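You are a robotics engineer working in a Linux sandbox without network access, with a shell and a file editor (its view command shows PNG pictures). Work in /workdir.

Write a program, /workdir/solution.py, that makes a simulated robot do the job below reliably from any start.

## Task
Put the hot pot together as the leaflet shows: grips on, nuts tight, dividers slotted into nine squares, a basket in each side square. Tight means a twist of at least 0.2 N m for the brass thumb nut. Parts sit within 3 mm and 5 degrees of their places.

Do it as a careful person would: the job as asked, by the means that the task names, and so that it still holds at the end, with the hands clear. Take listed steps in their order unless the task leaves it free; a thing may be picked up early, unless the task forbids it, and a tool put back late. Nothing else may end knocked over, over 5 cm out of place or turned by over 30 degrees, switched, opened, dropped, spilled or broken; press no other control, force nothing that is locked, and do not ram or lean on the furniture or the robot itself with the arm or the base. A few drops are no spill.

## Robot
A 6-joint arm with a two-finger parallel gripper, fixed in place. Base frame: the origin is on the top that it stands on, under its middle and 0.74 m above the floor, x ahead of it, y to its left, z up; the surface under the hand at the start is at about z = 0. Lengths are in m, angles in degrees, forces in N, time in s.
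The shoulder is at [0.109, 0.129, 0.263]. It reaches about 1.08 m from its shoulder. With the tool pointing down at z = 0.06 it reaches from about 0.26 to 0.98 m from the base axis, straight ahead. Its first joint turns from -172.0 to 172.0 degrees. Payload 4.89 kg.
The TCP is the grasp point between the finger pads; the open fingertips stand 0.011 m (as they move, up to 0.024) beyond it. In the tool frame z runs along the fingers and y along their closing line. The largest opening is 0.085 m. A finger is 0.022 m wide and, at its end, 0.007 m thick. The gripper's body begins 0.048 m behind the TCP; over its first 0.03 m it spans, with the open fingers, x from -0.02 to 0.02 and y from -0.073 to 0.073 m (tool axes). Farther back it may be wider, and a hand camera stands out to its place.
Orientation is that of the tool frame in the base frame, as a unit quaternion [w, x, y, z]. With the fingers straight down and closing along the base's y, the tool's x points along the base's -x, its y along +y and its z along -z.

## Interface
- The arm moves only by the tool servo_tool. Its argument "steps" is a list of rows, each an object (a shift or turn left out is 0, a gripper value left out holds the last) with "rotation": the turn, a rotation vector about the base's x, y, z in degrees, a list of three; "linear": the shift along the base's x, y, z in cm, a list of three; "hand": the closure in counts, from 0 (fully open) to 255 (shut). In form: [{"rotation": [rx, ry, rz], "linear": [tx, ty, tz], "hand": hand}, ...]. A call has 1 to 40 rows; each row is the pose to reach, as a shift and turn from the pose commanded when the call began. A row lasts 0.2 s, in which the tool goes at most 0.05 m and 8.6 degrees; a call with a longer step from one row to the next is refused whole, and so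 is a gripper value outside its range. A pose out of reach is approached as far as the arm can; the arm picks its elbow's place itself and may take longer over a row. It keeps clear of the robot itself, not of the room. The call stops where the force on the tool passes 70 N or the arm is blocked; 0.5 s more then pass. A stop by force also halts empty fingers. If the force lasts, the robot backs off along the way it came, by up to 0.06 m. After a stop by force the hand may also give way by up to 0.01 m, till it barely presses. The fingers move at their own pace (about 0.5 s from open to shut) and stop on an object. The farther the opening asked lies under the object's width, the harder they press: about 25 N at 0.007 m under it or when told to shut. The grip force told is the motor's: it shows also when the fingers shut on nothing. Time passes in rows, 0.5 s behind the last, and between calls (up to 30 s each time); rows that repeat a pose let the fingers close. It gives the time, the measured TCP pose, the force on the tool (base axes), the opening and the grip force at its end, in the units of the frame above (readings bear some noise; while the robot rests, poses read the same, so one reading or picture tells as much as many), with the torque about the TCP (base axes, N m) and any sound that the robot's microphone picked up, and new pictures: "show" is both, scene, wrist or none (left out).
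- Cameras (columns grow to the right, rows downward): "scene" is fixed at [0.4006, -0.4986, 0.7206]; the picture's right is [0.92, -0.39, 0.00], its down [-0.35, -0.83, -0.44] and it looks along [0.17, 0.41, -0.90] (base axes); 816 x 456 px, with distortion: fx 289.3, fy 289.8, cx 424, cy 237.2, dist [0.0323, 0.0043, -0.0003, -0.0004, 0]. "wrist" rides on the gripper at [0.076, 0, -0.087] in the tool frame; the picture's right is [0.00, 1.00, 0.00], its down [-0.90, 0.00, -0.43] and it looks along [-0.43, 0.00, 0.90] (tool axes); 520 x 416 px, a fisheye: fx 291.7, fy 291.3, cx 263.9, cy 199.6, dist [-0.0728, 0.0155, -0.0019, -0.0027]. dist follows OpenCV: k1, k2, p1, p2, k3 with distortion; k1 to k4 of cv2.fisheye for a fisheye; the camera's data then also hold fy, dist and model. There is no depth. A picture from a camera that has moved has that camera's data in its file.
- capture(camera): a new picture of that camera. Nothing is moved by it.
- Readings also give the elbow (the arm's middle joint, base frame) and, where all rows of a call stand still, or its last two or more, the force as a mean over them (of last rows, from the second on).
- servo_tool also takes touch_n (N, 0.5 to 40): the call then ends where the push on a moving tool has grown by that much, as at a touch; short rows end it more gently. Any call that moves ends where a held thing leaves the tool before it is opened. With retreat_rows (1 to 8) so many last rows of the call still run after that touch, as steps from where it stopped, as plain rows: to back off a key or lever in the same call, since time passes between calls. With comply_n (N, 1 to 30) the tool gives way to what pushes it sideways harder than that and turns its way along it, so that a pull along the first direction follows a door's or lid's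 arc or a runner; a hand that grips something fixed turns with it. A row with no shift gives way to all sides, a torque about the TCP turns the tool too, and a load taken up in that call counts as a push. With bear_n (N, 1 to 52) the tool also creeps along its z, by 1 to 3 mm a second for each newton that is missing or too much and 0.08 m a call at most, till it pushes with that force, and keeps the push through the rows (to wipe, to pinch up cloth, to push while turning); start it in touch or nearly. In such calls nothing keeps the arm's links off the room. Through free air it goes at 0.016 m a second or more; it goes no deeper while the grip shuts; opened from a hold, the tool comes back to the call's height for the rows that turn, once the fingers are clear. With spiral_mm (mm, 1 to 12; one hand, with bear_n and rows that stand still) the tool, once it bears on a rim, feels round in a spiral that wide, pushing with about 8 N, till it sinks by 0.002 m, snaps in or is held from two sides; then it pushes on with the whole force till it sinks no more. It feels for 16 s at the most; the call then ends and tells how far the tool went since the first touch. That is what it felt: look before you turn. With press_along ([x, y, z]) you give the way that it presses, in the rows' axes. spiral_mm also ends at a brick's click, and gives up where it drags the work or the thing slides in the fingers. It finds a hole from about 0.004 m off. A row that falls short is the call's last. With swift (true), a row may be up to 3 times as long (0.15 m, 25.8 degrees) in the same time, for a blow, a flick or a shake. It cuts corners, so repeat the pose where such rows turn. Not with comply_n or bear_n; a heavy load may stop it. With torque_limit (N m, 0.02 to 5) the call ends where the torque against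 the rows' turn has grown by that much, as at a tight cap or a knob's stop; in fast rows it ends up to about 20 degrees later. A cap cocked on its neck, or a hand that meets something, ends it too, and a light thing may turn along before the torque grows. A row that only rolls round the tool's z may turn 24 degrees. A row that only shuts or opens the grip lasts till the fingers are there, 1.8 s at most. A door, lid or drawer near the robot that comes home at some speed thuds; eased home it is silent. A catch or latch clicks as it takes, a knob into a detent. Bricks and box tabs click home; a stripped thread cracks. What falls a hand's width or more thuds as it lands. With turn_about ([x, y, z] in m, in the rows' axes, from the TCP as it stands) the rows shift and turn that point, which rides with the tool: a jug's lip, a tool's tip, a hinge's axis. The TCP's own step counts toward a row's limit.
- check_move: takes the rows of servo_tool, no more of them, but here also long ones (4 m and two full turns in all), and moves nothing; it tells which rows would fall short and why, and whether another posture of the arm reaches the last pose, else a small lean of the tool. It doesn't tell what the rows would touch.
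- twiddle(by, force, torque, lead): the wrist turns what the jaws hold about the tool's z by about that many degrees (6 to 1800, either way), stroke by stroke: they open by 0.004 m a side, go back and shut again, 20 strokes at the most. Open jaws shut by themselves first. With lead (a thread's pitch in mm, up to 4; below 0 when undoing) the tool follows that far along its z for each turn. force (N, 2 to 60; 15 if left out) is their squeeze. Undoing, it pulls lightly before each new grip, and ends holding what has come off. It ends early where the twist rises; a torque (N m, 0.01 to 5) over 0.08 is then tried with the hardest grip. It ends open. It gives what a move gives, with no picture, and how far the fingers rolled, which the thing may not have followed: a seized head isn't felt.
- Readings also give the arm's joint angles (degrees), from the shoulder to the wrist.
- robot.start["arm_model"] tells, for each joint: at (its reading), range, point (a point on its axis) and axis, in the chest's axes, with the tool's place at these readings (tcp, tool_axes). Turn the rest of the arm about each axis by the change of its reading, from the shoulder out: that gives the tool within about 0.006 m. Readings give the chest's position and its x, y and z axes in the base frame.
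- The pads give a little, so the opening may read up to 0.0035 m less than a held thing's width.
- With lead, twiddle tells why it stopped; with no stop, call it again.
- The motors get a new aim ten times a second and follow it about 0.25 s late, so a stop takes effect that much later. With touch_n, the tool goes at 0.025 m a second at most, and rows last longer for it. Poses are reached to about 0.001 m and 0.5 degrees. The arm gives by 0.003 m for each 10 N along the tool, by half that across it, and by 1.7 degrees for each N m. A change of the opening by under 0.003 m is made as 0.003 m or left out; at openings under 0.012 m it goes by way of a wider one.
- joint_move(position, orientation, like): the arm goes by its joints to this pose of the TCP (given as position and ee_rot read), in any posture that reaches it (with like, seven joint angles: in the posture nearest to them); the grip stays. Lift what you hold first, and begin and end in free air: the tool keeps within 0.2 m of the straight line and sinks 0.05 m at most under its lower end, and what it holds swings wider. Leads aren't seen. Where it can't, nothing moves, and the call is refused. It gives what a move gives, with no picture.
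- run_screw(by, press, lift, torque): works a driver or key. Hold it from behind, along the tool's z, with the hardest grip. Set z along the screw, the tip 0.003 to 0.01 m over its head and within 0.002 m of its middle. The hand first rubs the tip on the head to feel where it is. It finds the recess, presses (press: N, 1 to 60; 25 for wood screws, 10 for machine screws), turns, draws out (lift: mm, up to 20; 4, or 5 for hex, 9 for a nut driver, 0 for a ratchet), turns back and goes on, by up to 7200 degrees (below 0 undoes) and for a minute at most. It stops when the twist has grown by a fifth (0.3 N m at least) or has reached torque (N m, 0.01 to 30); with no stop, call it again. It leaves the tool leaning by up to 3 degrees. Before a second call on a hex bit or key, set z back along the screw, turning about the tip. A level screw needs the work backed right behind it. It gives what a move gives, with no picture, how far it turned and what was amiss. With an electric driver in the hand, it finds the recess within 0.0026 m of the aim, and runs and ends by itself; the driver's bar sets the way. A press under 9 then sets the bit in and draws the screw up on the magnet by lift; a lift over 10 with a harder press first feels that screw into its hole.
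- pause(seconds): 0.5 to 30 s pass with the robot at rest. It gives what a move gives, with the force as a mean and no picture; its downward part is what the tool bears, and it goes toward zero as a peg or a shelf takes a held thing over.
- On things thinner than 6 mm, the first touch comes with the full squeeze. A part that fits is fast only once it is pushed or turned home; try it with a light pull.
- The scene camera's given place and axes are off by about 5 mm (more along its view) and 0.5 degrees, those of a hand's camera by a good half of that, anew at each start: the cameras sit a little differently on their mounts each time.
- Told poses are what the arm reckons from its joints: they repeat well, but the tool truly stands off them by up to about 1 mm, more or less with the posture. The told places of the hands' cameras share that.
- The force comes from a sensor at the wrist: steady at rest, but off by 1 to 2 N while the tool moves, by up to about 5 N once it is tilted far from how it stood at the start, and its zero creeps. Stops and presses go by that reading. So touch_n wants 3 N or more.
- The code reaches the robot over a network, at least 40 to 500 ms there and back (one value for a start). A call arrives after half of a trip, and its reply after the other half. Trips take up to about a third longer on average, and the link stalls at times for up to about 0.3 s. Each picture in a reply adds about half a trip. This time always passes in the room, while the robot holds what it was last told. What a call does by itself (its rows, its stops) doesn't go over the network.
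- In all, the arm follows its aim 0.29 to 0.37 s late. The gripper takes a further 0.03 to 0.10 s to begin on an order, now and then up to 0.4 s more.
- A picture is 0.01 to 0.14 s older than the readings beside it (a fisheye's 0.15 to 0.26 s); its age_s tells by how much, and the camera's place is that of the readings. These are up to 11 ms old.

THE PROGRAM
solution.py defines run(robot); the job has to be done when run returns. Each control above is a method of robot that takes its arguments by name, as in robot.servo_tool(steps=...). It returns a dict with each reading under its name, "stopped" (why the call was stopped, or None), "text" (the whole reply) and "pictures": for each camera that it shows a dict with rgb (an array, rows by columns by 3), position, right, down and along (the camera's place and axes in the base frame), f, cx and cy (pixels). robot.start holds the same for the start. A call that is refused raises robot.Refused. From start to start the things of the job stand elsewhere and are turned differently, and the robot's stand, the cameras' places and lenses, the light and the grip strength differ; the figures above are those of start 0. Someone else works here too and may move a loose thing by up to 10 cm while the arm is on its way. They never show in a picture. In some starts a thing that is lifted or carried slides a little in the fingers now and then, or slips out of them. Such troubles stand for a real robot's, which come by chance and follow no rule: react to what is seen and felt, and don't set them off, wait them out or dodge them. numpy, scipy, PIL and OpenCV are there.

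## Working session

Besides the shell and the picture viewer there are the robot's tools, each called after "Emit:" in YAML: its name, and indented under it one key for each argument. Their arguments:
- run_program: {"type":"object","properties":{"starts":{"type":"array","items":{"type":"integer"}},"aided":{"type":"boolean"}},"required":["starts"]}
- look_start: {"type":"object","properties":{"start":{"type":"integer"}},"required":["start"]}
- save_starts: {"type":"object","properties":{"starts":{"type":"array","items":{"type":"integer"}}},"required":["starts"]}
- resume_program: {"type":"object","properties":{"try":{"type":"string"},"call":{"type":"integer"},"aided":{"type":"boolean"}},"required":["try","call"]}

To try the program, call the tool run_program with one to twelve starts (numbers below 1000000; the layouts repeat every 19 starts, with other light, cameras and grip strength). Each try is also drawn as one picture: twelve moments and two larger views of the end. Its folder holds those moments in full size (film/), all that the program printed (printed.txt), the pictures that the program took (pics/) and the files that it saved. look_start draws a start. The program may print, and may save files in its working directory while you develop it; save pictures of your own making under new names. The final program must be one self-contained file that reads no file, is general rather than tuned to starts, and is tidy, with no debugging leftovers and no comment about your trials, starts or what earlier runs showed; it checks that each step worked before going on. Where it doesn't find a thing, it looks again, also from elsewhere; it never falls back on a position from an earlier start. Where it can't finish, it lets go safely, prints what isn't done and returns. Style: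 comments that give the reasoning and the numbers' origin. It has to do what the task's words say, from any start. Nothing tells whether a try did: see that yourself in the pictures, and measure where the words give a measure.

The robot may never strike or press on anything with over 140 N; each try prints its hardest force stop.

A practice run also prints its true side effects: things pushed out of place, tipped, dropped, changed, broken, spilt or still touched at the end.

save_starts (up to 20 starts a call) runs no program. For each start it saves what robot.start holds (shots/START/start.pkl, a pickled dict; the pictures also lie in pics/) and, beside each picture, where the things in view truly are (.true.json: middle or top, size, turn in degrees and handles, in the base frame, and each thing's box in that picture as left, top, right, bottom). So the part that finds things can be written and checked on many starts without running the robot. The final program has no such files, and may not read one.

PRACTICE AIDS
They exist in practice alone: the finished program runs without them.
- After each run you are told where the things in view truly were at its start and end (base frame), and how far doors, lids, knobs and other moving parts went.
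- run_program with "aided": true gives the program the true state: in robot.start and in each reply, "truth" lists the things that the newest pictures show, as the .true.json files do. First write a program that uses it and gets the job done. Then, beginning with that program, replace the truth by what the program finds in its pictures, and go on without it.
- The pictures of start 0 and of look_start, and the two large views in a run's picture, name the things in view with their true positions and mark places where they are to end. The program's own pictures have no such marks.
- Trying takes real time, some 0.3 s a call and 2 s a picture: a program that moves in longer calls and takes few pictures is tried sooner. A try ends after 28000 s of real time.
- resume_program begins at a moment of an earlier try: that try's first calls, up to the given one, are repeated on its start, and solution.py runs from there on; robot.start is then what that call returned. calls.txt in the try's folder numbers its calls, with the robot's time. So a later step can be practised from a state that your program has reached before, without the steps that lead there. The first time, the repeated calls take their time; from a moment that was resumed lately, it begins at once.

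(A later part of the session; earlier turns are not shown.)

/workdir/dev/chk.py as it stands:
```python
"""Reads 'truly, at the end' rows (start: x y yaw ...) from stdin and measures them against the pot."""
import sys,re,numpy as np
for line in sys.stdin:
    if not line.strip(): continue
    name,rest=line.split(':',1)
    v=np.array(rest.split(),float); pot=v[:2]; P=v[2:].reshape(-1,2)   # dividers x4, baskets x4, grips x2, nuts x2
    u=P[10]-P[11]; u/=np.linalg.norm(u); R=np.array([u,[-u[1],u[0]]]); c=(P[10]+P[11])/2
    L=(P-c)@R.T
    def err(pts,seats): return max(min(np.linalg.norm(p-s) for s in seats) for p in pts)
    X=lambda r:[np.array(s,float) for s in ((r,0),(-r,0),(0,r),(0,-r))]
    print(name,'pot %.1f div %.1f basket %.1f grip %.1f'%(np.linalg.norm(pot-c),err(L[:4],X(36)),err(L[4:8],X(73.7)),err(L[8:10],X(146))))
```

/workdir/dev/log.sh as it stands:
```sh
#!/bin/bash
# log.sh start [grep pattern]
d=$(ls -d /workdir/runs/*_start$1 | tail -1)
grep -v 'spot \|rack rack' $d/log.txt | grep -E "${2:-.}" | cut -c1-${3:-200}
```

```bash
cd /workdir/dev; python3 chk.py <<'E'
79: 301 -489 265 -486 337 -491 298 -525 304 -452 375 -494 306 -416 297 -563 229 -484 312 -343 292 -634 311 -344 291 -635
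80: 311 -497 347 -498 275 -498 310 -533 310 -461 238 -497 312 -423 311 -570 384 -497 311 -643 311 -351 311 -643 311 -351
81: 540 -201 557 -232 524 -168 509 -216 573 -184 508 -135 474 -233 605 -167 573 -266 410 -266 671 -135 671 -135 409 -266
82: 317 -534 283 -541 353 -525 325 -568 310 -498 246 -549 301 -462 332 -605 389 -517 286 -391 349 -676 349 -676 286 -391
83: 269 566 280 532 257 600 302 578 234 555 244 634 199 542 339 590 292 497 406 614 131 518 131 518 406 614
84: 514 -176 537 -203 491 -148 486 -198 541 -153 467 -121 569 -129 457 -223 560 -233 625 -81 403 -270 625 -82 402 -270
85: 529 -150 506 -177 552 -122 556 -172 501 -127 586 -197 474 -103 576 -93 482 -206 417 -57 640 -244 417 -56 640 -244
86: 561 -163 529 -146 593 -179 578 -131 544 -194 498 -130 627 -196 526 -228 595 -99 628 -33 494 -293 494 -293 628 -33
87: 559 -167 528 -148 589 -186 540 -198 577 -136 621 -203 496 -129 598 -104 521 -230 483 -292 635 -42 483 -292 635 -43
88: 296 -408 287 -374 306 -443 263 -418 331 -398 224 -428 367 -389 315 -479 278 -338 156 -447 437 -370 156 -447 437 -370
89: 309 -484 305 -448 312 -520 344 -481 273 -487 236 -490 382 -476 301 -412 316 -556 454 -469 163 -498 164 -498 454 -469
90: 604 190 579 215 629 164 578 164 630 215 553 138 655 137 553 242 658 241 499 88 709 292 709 291 500 88
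E
for s in 82 87 89; do echo == $s; ./log.sh $s "sits basket|TROUBLE|located|stage|near|inspect" 150 | tail -24; done; grep -h "lift away" ../runs/056_start*/log.txt | awk '{printf "%.2f/%s ", $5,$6}'; grep -c "lift away" ../runs/056_start*/log.txt | cut -d: -f2 | tr '\n' ' '
```

```text
79 pot 0.5 div 1.7 basket 1.6 grip 1.5
80 pot 0.0 div 1.0 basket 1.0 grip 0.0
81 pot 0.5 div 1.3 basket 1.1 grip 0.6
82 pot 0.7 div 0.8 basket 1.5 grip 0.1
83 pot 0.5 div 1.0 basket 1.6 grip 0.4
84 pot 0.5 div 1.2 basket 1.7 grip 1.1
85 pot 0.5 div 1.2 basket 1.9 grip 1.1
86 pot 0.0 div 1.1 basket 2.6 grip 0.2
87 pot 0.5 div 1.1 basket 3.0 grip 0.9
88 pot 0.7 div 1.2 basket 1.4 grip 0.3
89 pot 0.5 div 1.4 basket 2.0 grip 0.7
90 pot 0.7 div 0.8 basket 1.4 grip 0.8
== 82
[326 1097.0] sits basket 1 [-0.4073 -0.1311  0.025 ]
[355 1160.4] sits basket 1 [-0.0122 -0.0366 -0.0023]
[384 1225.4] sits basket 1 [-2.57  0.29  0.01]
[384 1225.4] TROUBLE the basket does not sit in its place
[396 1252.1] near ((basket[329.2,-603.0,6.9 yaw -209.99 tilt 1.2,0.6] 0.9844))
[405 1278.5] near ((basket[334.2,-605.2,4.7 yaw -0.02 tilt 1.6,-1.5] 1) (basket[348.7,-634.8,82.8 yaw 58.02 tilt -11.1,18.6] 0.25))
[405 1278.5] located basket[334.2,-605.2,4.7 yaw -0.02 tilt 1.6,-1.5] 2.186
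[407 1284.0] sits basket 1 [-1.98  0.87  0.01]
[436 1348.6] sits basket 1 [0.0292 0.5596 0.0013]
[436 1348.6] == inspect False None
[444 1366.6] sits basket 1 [-1.0479  0.1338  0.0054]
[446 1370.0] sits basket 1 [0.2926 0.0113 0.0029]
[448 1373.4] sits basket 1 [-1.87  0.94  0.01]
[450 1376.9] sits basket 1 [-0.7302  0.6078  0.0096]
== 87
[444 1341.8] sits basket 1 [ 1.3159  0.1284 -0.0006]
[446 1345.1] sits basket 1 [-0.109  -0.3377 -0.0017]
[448 1348.3] sits basket 1 [ 0.246  -0.451   0.0027]
[450 1351.6] sits basket 1 [-0.04  2.23  0.  ]
[450 1351.6] TROUBLE a basket has left its place
[462 1381.0] near ((basket[623.8,-210.5,7.0 yaw 60.08 tilt -2.7,-3.3] 0.9531))
[470 1399.8] near ((basket[624.3,-204.9,4.8 yaw 89.66 tilt -0.9,-1.8] 0.9688))
[470 1399.8] located basket[624.3,-204.9,4.8 yaw 89.66 tilt -0.9,-1.8] 1.96
[472 1404.5] sits basket 1 [-0.65  2.03 -0.  ]
[472 1404.5] == inspect False None
[480 1421.1] sits basket 1 [1.4657 0.1257 0.0006]
[482 1424.3] sits basket 1 [-0.1324 -0.4076 -0.0018]
[484 1427.5] sits basket 1 [ 0.2275 -0.6558 -0.0006]
[486 1430.8] sits basket 1 [ 0.03  2.31 -0.  ]
[486 1430.8] TROUBLE a basket has left its place
[498 1459.6] near ((basket[622.6,-208.4,6.4 yaw -225.03 tilt -2.5,1.3] 0.9844))
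[509 1494.6] near ((basket[626.6,-206.7,4.9 yaw -193.58 tilt -3.5,1.1] 0.9844))
[509 1494.6] located basket[626.6,-206.7,4.9 yaw -193.58 tilt -3.5,1.1] 3.675
[511 1499.5] sits basket 1 [-0.49  2.04  0.  ]
[511 1499.5] == inspect False None
[519 1516.0] sits basket 1 [ 1.2869  0.1651 -0.0007]
[521 1519.2] sits basket 1 [-0.1884 -0.3862 -0.0007]
[523 1522.5] sits basket 1 [ 0.339  -0.625  -0.0017]
[525 1525.7] sits basket 1 [-0.21  2.17 -0.  ]
== 89
[349 1279.8] located divider[299.7,-409.9,71.2 yaw -14.20 tilt 0.1,57.3] 90.14
[349 1279.8] stage 0 140 4
[413 1444.6] TROUBLE it slipped out of the fingers
[426 1481.2] near ((divider[300.7,-183.8,63.9 yaw -156.30 tilt 0.1,-2.1] 1.113))
[435 1511.5] near ((divider[299.9,-181.6,66.0 yaw -156.43 tilt -0.4,-0.6] 0.9245))
[435 1511.5] located divider[299.3,-181.2,8.0 yaw 23.57 tilt -0.4,0.6] 0.6879
[528 1756.2] sits basket 0.9722 [-3.05 -0.09  0.02]
[528 1756.2] TROUBLE the basket does not sit in its place
[540 1785.7] near ((basket[375.2,-477.9,6.0 yaw -0.00 tilt -1.5,0.0] 1))
[549 1815.0] near ((basket[377.5,-480.0,4.4 yaw 44.58 tilt -1.0,-0.8] 1))
[549 1815.0] located basket[377.5,-480.0,4.4 yaw 44.58 tilt -1.0,-0.8] 1.299
[551 1820.4] sits basket 1 [-3.02  0.52 -0.  ]
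[551 1820.4] stage 0 1571 6
[585 1917.5] near ((basket[555.2,-58.4,-0.7 yaw 15.02 tilt -1.6,-1.2] 0.9844))
[585 1917.5] located basket[555.2,-58.4,-0.7 yaw 15.02 tilt -1.6,-1.2] 2.01
[614 1992.6] sits basket 0.9444 [-0.1539 -0.2952 -0.006 ]
[643 2063.1] sits basket 1 [-0.2965 -0.6329  0.0229]
[672 2134.1] sits basket 1 [-0.7781  0.0339  0.0079]
[700 2204.1] sits basket 1 [-0.1931  0.164  -0.0016]
[700 2204.1] == inspect False None
[708 2224.2] sits basket 1 [ 0.1565  0.5821 -0.0017]
[710 2228.2] sits basket 0.9722 [-1.2742 -1.1966 -0.0003]
[712 2232.2] sits basket 1 [-0.8531  0.7619 -0.0016]
[714 2236.2] sits basket 1 [-0.5531  0.7937 -0.0013]
0.00/0 0.20/0 0.16/40 0.14/0 0.09/0 0.04/0 0.00/0 0.17/0 0.02/0 0.00/0 0.00/0 0.18/0 0.08/0 0.02/0 0.20/0 0.20/0 0.01/0 0.13/0 0.15/0 0.00/0 0.11/0 0.00/0 0.08/20 0.07/0 0.04/0 0.07/0 0.13/0 0.19/20 0.03/0 0.00/0 0.15/0 0.17/0 0.13/0 0.00/0 0.03/0 0.17/20 0.00/0 0.06/0 0.00/0 0.13/0 0.00/0 0.14/0 0.15/0 0.04/0 0.15/20 0.01/0 0.00/0 0.20/0 0.00/0 0.00/0 0.00/0 0.06/-40 0.11/0 0.10/-40 0.07/0 0.20/0 0.02/0 0.06/0 0.08/0 0.06/20 0.00/0 0.10/0 0.13/0 0.20/0 0.03/20 0.11/20 0.00/0 0.10/-20 0.04/0 0.11/0 0.03/0 0.20/0 0.13/0 0.13/20 0.20/20 0.15/-40 0.10/0 0.01/0 0.00/0 0.20/0 0.07/20 0.14/0 0.00/0 0.04/0 0.02/0 0.20/-20 0.00/0 0.05/0 0.18/0 0.02/0 0.20/-40 0.10/0 0.18/0 0.02/20 0.00/0 0.12/0 8 8 8 8 8 8 8 8 8 8 9 7 
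```

```bash
cd /workdir/dev; ./log.sh 83 "calib|wall|STOP.*force|STUCK|TROUBLE" 260; ./log.sh 83 "." 170 | grep -n -A40 "is no grip" | head -60; cat ../runs/056_start83/calls.txt | sed -n 1,3p
```

```text
[11 25.9] wall 0.56 0.275 -180.5
[24 56.4] calib pot[269.0,568.9,0.0 yaw 19.34 tilt 0.0,0.0] 0.9536 [ 1.57 -0.06  1.89] [-0.0773  0.2069  0.1907] leaflet[30.0,555.0,0.0 yaw -174.00 tilt 0.0,0.0] wall[-245.0,557.4,0.0 yaw -180.50 tilt 0.0,0.0]
[24 56.4] wall 0.6412 0.265 -180
[73 178.1] TROUBLE the jaws shut to 0.0 mm, which is no grip
24:[73 178.1] TROUBLE the jaws shut to 0.0 mm, which is no grip
25-[73 178.1] == grip True None
26-[76 183.7] == grip False [ 0.0563  0.9833 -0.    ]
27-[79 190.1] pot pot with one grip[269.0,569.3,-0.0 yaw 19.43 tilt 0.0,0.0] 0.9951 [ 0.0045  0.4753 -0.0112]
28-[88 215.9] body grip[87.0,1029.7,4.5 yaw 77.29 tilt -6.6,-0.0] 6.652 4 ((67 7) (178 91) (71 7) (74 7))
29-[88 215.9] body grip[172.4,1227.2,37.9 yaw 45.51 tilt 52.3,-5.3] 66.53 3 ((476 67) (492 92) (499 49) (525 47))
30-[88 215.9] body grip[10.8,760.4,90.4 yaw -179.93 tilt -44.9,18.2] 57.63 2 ((159 4) (245 90) (138 58) (142 52))
31-[88 215.9] near ((grip[87.0,1029.7,4.5 yaw 77.29 tilt -6.6,-0.0] 0.875) (grip[172.4,1227.2,37.9 yaw 45.51 tilt 52.3,-5.3] 0.125) (grip[10.8,760.4,90.4 yaw -179.93 tilt -4
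32-[94 231.3] body grip[87.3,1031.1,0.8 yaw 77.66 tilt -1.8,-0.0] 1.839 3 ((60 2) (202 89) (66 2) (67 2))
33-[94 231.3] near ((grip[87.3,1031.1,0.8 yaw 77.66 tilt -1.8,-0.0] 0.6875))
34-[94 231.3] located grip[87.3,1031.1,0.8 yaw 77.66 tilt -1.8,-0.0] 1.839
35-[94 231.3] stage 0 5 1
36-[102 250.8] pinch [ 0.08  1.    0.03 77.66 28.16  0.  ] 0.028 [-13.75   0.    35.48]
37-[103 252.4] shut 0.028 0.0281 32.8 [ 0.08  1.    0.03 77.61 28.23 -0.02] (0.7 0.2 3)
38-[103 252.4] lift [ 0.  0. 20.]
39-[112 276.1]   STOP servo_tool stopped in row 11: touch (0.084 0.7243 0.027) (-0.8 0.2 0.2) 0.0281
40-[112 276.1] lowered 3.145 (-0.8 0.2 0.2)
41-[113 277.4]   STOP servo_tool stopped in row 3: touch (0.084 0.7245 0.027) (-1 0.1 0.5) 0.0281
42-[113 277.4] lowered 3.145 (-1 0.1 0.5)
43-[113 277.4] set down [  0.08   0.73   0.03 -60.08  29.84   0.01] 3.145
44-[118 286.5] == grip False [0.0989 0.6995 0.0101]
45-[121 292.3] pot pot with one grip[269.1,568.8,-0.1 yaw 19.35 tilt 0.0,-0.0] 0.9841 [ 0.0657 -0.4327 -0.0706]
46-[129 313.9] body grip[98.2,699.9,-0.1 yaw -240.33 tilt 0.0,0.7] 0.6535 4 ((79 1) (232 88) (85 1) (86 0))
47-[129 313.9] body grip[140.7,638.3,75.3 yaw -264.30 tilt 6.5,-4.0] 7.677 4 ((490 8) (517 98) (540 37) (568 44))
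48-[129 313.9] body grip[26.4,665.7,75.6 yaw 15.24 tilt -4.5,3.5] 5.721 4 ((418 6) (441 102) (477 44) (445 24))
49-[129 313.9] near ((grip[98.2,699.9,-0.1 yaw -240.33 tilt 0.0,0.7] 0.7031) (grip[140.7,638.3,75.3 yaw -264.30 tilt 6.5,-4.0] 0.125) (grip[26.4,665.7,75.6 yaw 15.24 tilt -4
50-[129 313.9] located grip[98.2,699.9,-0.1 yaw -240.33 tilt 0.0,0.7] 0.6535
51-[129 313.9] == grip False None
52-[135 329.5] pot pot with one grip[269.2,569.0,-0.1 yaw 19.38 tilt 0.0,0.0] 0.9946 [ 0.1069  0.1664 -0.1242]
53-[140 340.7] hover grip[98.3,699.7,-0.0 yaw -240.49 tilt 0.0,0.0] 0.875 [ 0.0953 -0.191  -0.0169]
54-[146 353.1] shut 0.028 0.0281 33.2 [  0.1    0.7    0.03 119.59  -0.1    0.06] (-0.3 -1 -0.5)
55-[146 353.1] grasp grip[98.3,699.7,-0.0 yaw -240.49 tilt 0.0,0.0] 0 0
56-[147 354.3] load grip 0 [-0.3505  0.105  -0.0071] -0.009061 0.9565
57-[147 354.3] lift away 0 0
58-[150 360.3] pot pot with one grip[268.3,569.1,0.1 yaw 19.24 tilt -0.0,0.0] 1.224 [-0.8563  0.1185  0.05  ]
59-[150 360.3] load grip 0 [-0.2005  0.0284  0.3635] -0.6043 0.9674
60-[150 360.3] load grip 0.005 [-0.1982  0.0239  0.3624] -0.6035 0.9674
61-[155 372.3]   STOP servo_tool stopped in row 23: touch (0.1311 0.5204 0.0853) (0.1 -0.2 1.3) 0.0281
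62-[155 372.3] lowered 0.005485 (0.1 -0.2 1.3)
63-[155 372.3] aside 0.1314
64-[158 376.9] sits grip 0.9531 [-0.2338  0.2457 -0.0967]
1 2.1 s servo_tool
2 3.5 s servo_tool
3 3.8 s capture
```

```bash
cd /workdir/dev; cat build.sh; wc -l src/*.py; cat src/80_put.py
```

```text
#!/bin/bash
# build.sh [final | test-file]
cd /workdir
if [ "$1" = final ]; then cat dev/src/[0-9][0-9]_*.py | grep -v '#DBG' > solution.py
elif [ -n "$1" ]; then cat dev/src/[0-9][0-9]_*.py dev/src/$1 dev/src/dbg.py > solution.py
else cat dev/src/[0-9][0-9]_*.py dev/src/dbg.py > solution.py; fi
python3 -m py_compile solution.py && wc -l solution.py
   100 src/00_head.py
    95 src/05_parts.py
   101 src/10_camera.py
   147 src/20_world.py
   197 src/30_arm.py
   156 src/40_find.py
   186 src/50_measure.py
   255 src/55_fallen.py
   186 src/60_cell.py
   330 src/70_take.py
   193 src/80_put.py
   516 src/85_recover.py
   110 src/90_job.py
    68 src/dbg.py
    22 src/t1.py
    11 src/t2.py
    12 src/t3.py
    44 src/t4.py
    14 src/t5.py
    16 src/t6.py
    44 src/t7.py
    18 src/t8.py
     8 src/t_state.py
  2829 total
# ---------------------------------------------------------------------------------- fitting

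NUT_REST = 0.0775                              # the nut slides this low on the stud before it bites

# The height of a thing's foot from which it is felt down, with room for a slide in the jaws.
LEAD_IN = {"grip": STUD_TOP + 0.012, "nut": STUD_TOP + 0.012, "divider": RIM_TOP + 0.016, "basket": RIM_TOP + 0.016}
# So close to its seat's height a thing can't be standing on an edge any more, and may have slid
# by as much. A grip may slide by more than that, so the camera has to follow it.
NEARLY_DOWN = {"grip": 0.003, "nut": 0.005, "divider": 0.018, "basket": 0.022}


class Seat:
    """A part's place in the pot's own axes, and the turns in which it fits there."""

    def __init__(self, kind, place, turns, slots_up=False):
        self.kind, self.place, self.turns, self.slots_up = kind, np.array(place), turns, slots_up

    def on(self, pot):
        return [upright(self.kind, pot.point(self.place), pot.yaw + turn) for turn in self.turns]


class Fitter(Picker):
    """Puts held things in their places on the pot."""
    spirals_left = 9               # feeling round may drag the pot by 5 mm, and it has to stay within 5 cm

    def fit_pot(self, views, leeway):
        """The pot by these pictures, and how well it fits. The edges of the baskets' knobs, and of
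        what is held (then there is just one picture), would pass for the pot's own."""
        bodies = [basket.point(BODIES["basket"]) for basket in self.fitted("basket")]
        bodies += [self.load(self.held).skin] if self.held else []
        pot, share, _ = fit([view.without(bodies) for view in views], self.pot, leeway)
        note('pot', pot, share, (pot.place - self.pot.place) * 1e3)  #DBG
        return upright(pot.kind, pot.place * [1, 1, 0], pot.yaw), share

    def look_into_pot(self, *yaws):
        """Measures the pot, which slides and turns when it is worked on, from above its middle. The
        camera's errors drop out between opposite yaws, and also with the one yaw that the hand will
        have at work. A fit that moves the pot far is repeated on new pictures."""
        away = 0.31 if self.held and self.held.kind == "basket" else 0.26
        for _ in range(4):
            views = [self.look_at(self.pot.point([0, 0, 0.06]), away, yaw + TURNS, (15, 0, 30)) for yaw in yaws]
            pot, share = self.fit_pot(views, ON_TABLE)
            if share > 0.4 and apart(pot.place, self.pot.place) < 0.015:
                self.pot = pot
                return
            for _, place, turn in spot_pots(views, self.pot.place, 0.15)[:1]:
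                pot = upright(self.pot.kind, place, self.pot.yaw + wrap(turn - self.pot.yaw, 180.0))
                self.pot = fit(views, pot, ON_TABLE, (14, 6, 3))[0]
        raise Trouble("the pot is not where it was")

    def pot_stands(self, view, kind):
        """Checks the pot in a picture from just over a seat. From over its inside that also tells
        its place as the hand sees it; over a lug too little of it shows for that."""
        pot, share = self.fit_pot([view], UNTURNED)
        inside = kind in ("divider", "basket")
        stands = share > 0.4 and apart(pot.place, self.pot.place) < (0.003 if inside else 0.008)
        if stands and inside:
            self.pot = pot
        return stands

    def press_down(self, height, force=6.0):
        """Feels straight down to a little under a height, and tells whether it met anything. A
        brush with a chamfer on the way doesn't end it."""
        for _ in range(3):
            before = self.arm.point[2]
            if not self.arm.feel(make_pose([*self.arm.point[:2], height - 0.007], *self.arm.pose[3:]), force):
                return False
            note('lowered', (self.arm.point[2] - height) * 1e3, self.arm.reading['ft_force'])  #DBG
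            if self.arm.point[2] < height + 0.002 or before - self.arm.point[2] < 0.003:
                break
        return True

    def lower(self, seat, feel_round):
        """Feels the held thing down to its seat, and may feel round for that if it stands on an edge.
        A divider that then sinks with an end over 4 mm aside has gone down beside its guide."""
        def height():
            return tool_pose(self.held, seat)[2]

        for on_edge in (False, True) if feel_round and self.spirals_left else (False,):
            if on_edge:
                self.spirals_left -= 1
                self.arm.servo([{}] * 5, bear_n=10.0, spiral_mm=2.5, press_along=[0, 0, -1])
                note('spiral', (self.arm.pose - tool_pose(self.held, seat))[:3] * 1e3, self.arm.offset_to(tool_pose(self.held, seat))[3:])  #DBG
                self.arm.straight(raised(self.arm.pose, 0.001))
            if not self.press_down(height()):
                return False
            if seat.kind == "grip" and self.arm.point[2] > height() + NEARLY_DOWN[seat.kind]:
                self.see_slide(self.arm.look())
            if self.arm.point[2] < height() + NEARLY_DOWN[seat.kind]:
                aside = np.abs((self.load(self.held).skin - seat.skin) @ seat.axes[:, 1]).max()
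                note('aside', aside * 1e3)  #DBG
                return seat.kind != "divider" or aside < 0.004
        return False

    def put(self, seat, retaken):
        """Brings the held thing onto its seat, and still holds it. For what goes into the pot, a
        new look comes before feeling round, since that may shift it in the jaws. A divider that
        sticks lower than the guides' mouths, 44 mm over its seat, has pivoted in the jaws or
        stands off along itself; only taking it anew helps that."""
        lift = LEAD_IN[seat.kind] - seat.place[2]
        for again in range(3):
            costs = self.seat_costs(self.held, self.width + 0.012, seat.on(self.pot))
            choice = costs.argmin()
            if costs[choice] == np.inf:
                raise Trouble(f"the hand cannot get to the {seat.kind}'s place")

            def lead_in():
                return raised(tool_pose(self.held, seat.on(self.pot)[choice]), lift)

            if again or retaken:
                self.look_into_pot(lead_in()[3])
            self.travel([lead_in()])
            view = self.arm.look()
            if not self.pot_stands(view, seat.kind) and not again:
                continue
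            if seat.kind == "grip":
                self.see_slide(view)
            self.arm.settle_on(lead_in())
            if self.lower(seat.on(self.pot)[choice], feel_round=again or seat.kind in ("grip", "nut")):
                return
            sunk = lead_in()[2] - self.arm.point[2]
            self.arm.straight(raised(self.arm.pose, sunk))
            if seat.kind == "divider" and lift - sunk < 0.04:
                break
        raise Trouble(f"the {seat.kind} does not go into its place")

    def feel_top(self, point):
        """Presses lightly on a point with a fingertip, and tells how far above it something is met
        (-0.007 if nothing is)."""
        self.arm.jaws(0.0)
        taps = [make_pose(point - 0.003 * heading(yaw + 90.0) + finger_reach(0.0) * UP, yaw)
                for yaw in self.arm.pose[3] + TURNS]
        tap = taps[self.travel([raised(tap, 0.035) for tap in taps])]
        proud = self.arm.point[2] - tap[2] if self.press_down(tap[2]) else -0.007
        self.arm.straight(raised(tap, HOVER))
        return proud

    def sits(self, seat, look):
        """Checks a part on its seat, by touch or in the picture that `look()` takes."""
        wanted = seat.on(self.pot)[0]
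        if seat.kind == "divider":
            return abs(self.feel_top(wanted.point([0, 0, DIVIDER_HEIGHT]))) < 0.0025
        if seat.kind == "nut":
            return True            # taking it anew to turn it will tell
        view = look()
        if seat.kind == "basket":  # measured against the pot in the same picture, by its knob alone
            self.pot_stands(view, seat.kind)
            wanted = upright("knob", self.pot.point(seat.place), 0.0)
        seen, share, _ = fit([view], wanted, ON_TABLE, (10, 5, 2))
        note('sits', seat.kind, share, (seen.place - wanted.place) * 1e3)  #DBG
        return share > 0.35 and apart(seen.place, wanted.place) < 0.0022

    def turn_nut(self, seat, proud, undo):
        """Turns down a nut that stands `proud` of its place, and tells whether the twist rose. It
        runs 5.5 mm on a 1 mm thread, after up to a turn to catch it. The stop at 0.25 N m is a
        quarter more than is asked and about all that a weak grip holds; fingers that slip on the
        tight nut still work it a little tighter."""
        lower = NUT_REST + NUT_HEIGHT - NUT_TOP - proud
        grasps = [Grasp(nut.moved(np.array([0, 0, -lower, 0, 0, 0])), 0, 0, 2 * NUT_RADIUS, 0.036, 0.0)
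                  for nut in seat.on(self.pot)]
        grasps.sort(key=lambda grasp: self.turning([grasp.pose])[0])
        self.arm.jaws(grasps[0].opening)
        grasp = grasps[self.travel([raised(grasp.pose, HOVER) for grasp in grasps])]
        self.close_on(grasp)
        self.held = None
        if undo:
            self.arm.call("twiddle", by=-400, force=25, torque=0.5, lead=-1.0)
            note('undo', self.arm.pose[2:4] * [1e3, 1], [l for l in self.arm.reading['text'].split('\n')[12:]])  #DBG
        lowest = grasp.pose[2] - proud
        for torque in [0.25] * 8 + [0.22] * 3:
            lead = 1.0 if self.arm.point[2] > lowest + 0.0015 else 0.01    # no lower than the nut goes
            tight = "torque" in self.arm.call("twiddle", by=720, force=15, torque=torque, lead=lead)
            note('twiddle', self.arm.pose[2:4] * [1e3, 1], [l for l in self.arm.reading['text'].split('\n')[12:]], [(t['centre'], t['yaw']) for t in self.arm.reading.get('truth', []) if 'nut' in t['name'] and t['centre'][2] > 0.05])  #DBG
            if tight:
                self.arm.call("twiddle", by=90, force=15, torque=0.32, lead=0.01)
                note('twiddle', [l for l in self.arm.reading['text'].split('\n')[12:]])  #DBG
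                break
            if self.arm.point[2] < lowest - 0.001:
                self.arm.straight(raised(self.arm.pose, lowest - self.arm.point[2]))
        self.arm.straight(raised(self.arm.pose, HOVER))
        return tight

    def tighten(self, seat):
        """A nut is done when the twist has risen and its top is felt where a nut on the grip has
        it. One that binds higher up has caught askew, and is undone by a turn first."""
        top = self.pot.point([*seat.place[:2], NUT_TOP])
        proud, tight = NUT_REST + NUT_HEIGHT - NUT_TOP, False
        for _ in range(3):
            tight = self.turn_nut(seat, max(proud, 0.0), undo=tight and proud > 0)
            proud = self.feel_top(top)
            if tight and abs(proud) < 0.0025:
                return
        raise Astray("the nut does not come tight on its grip", top)
```

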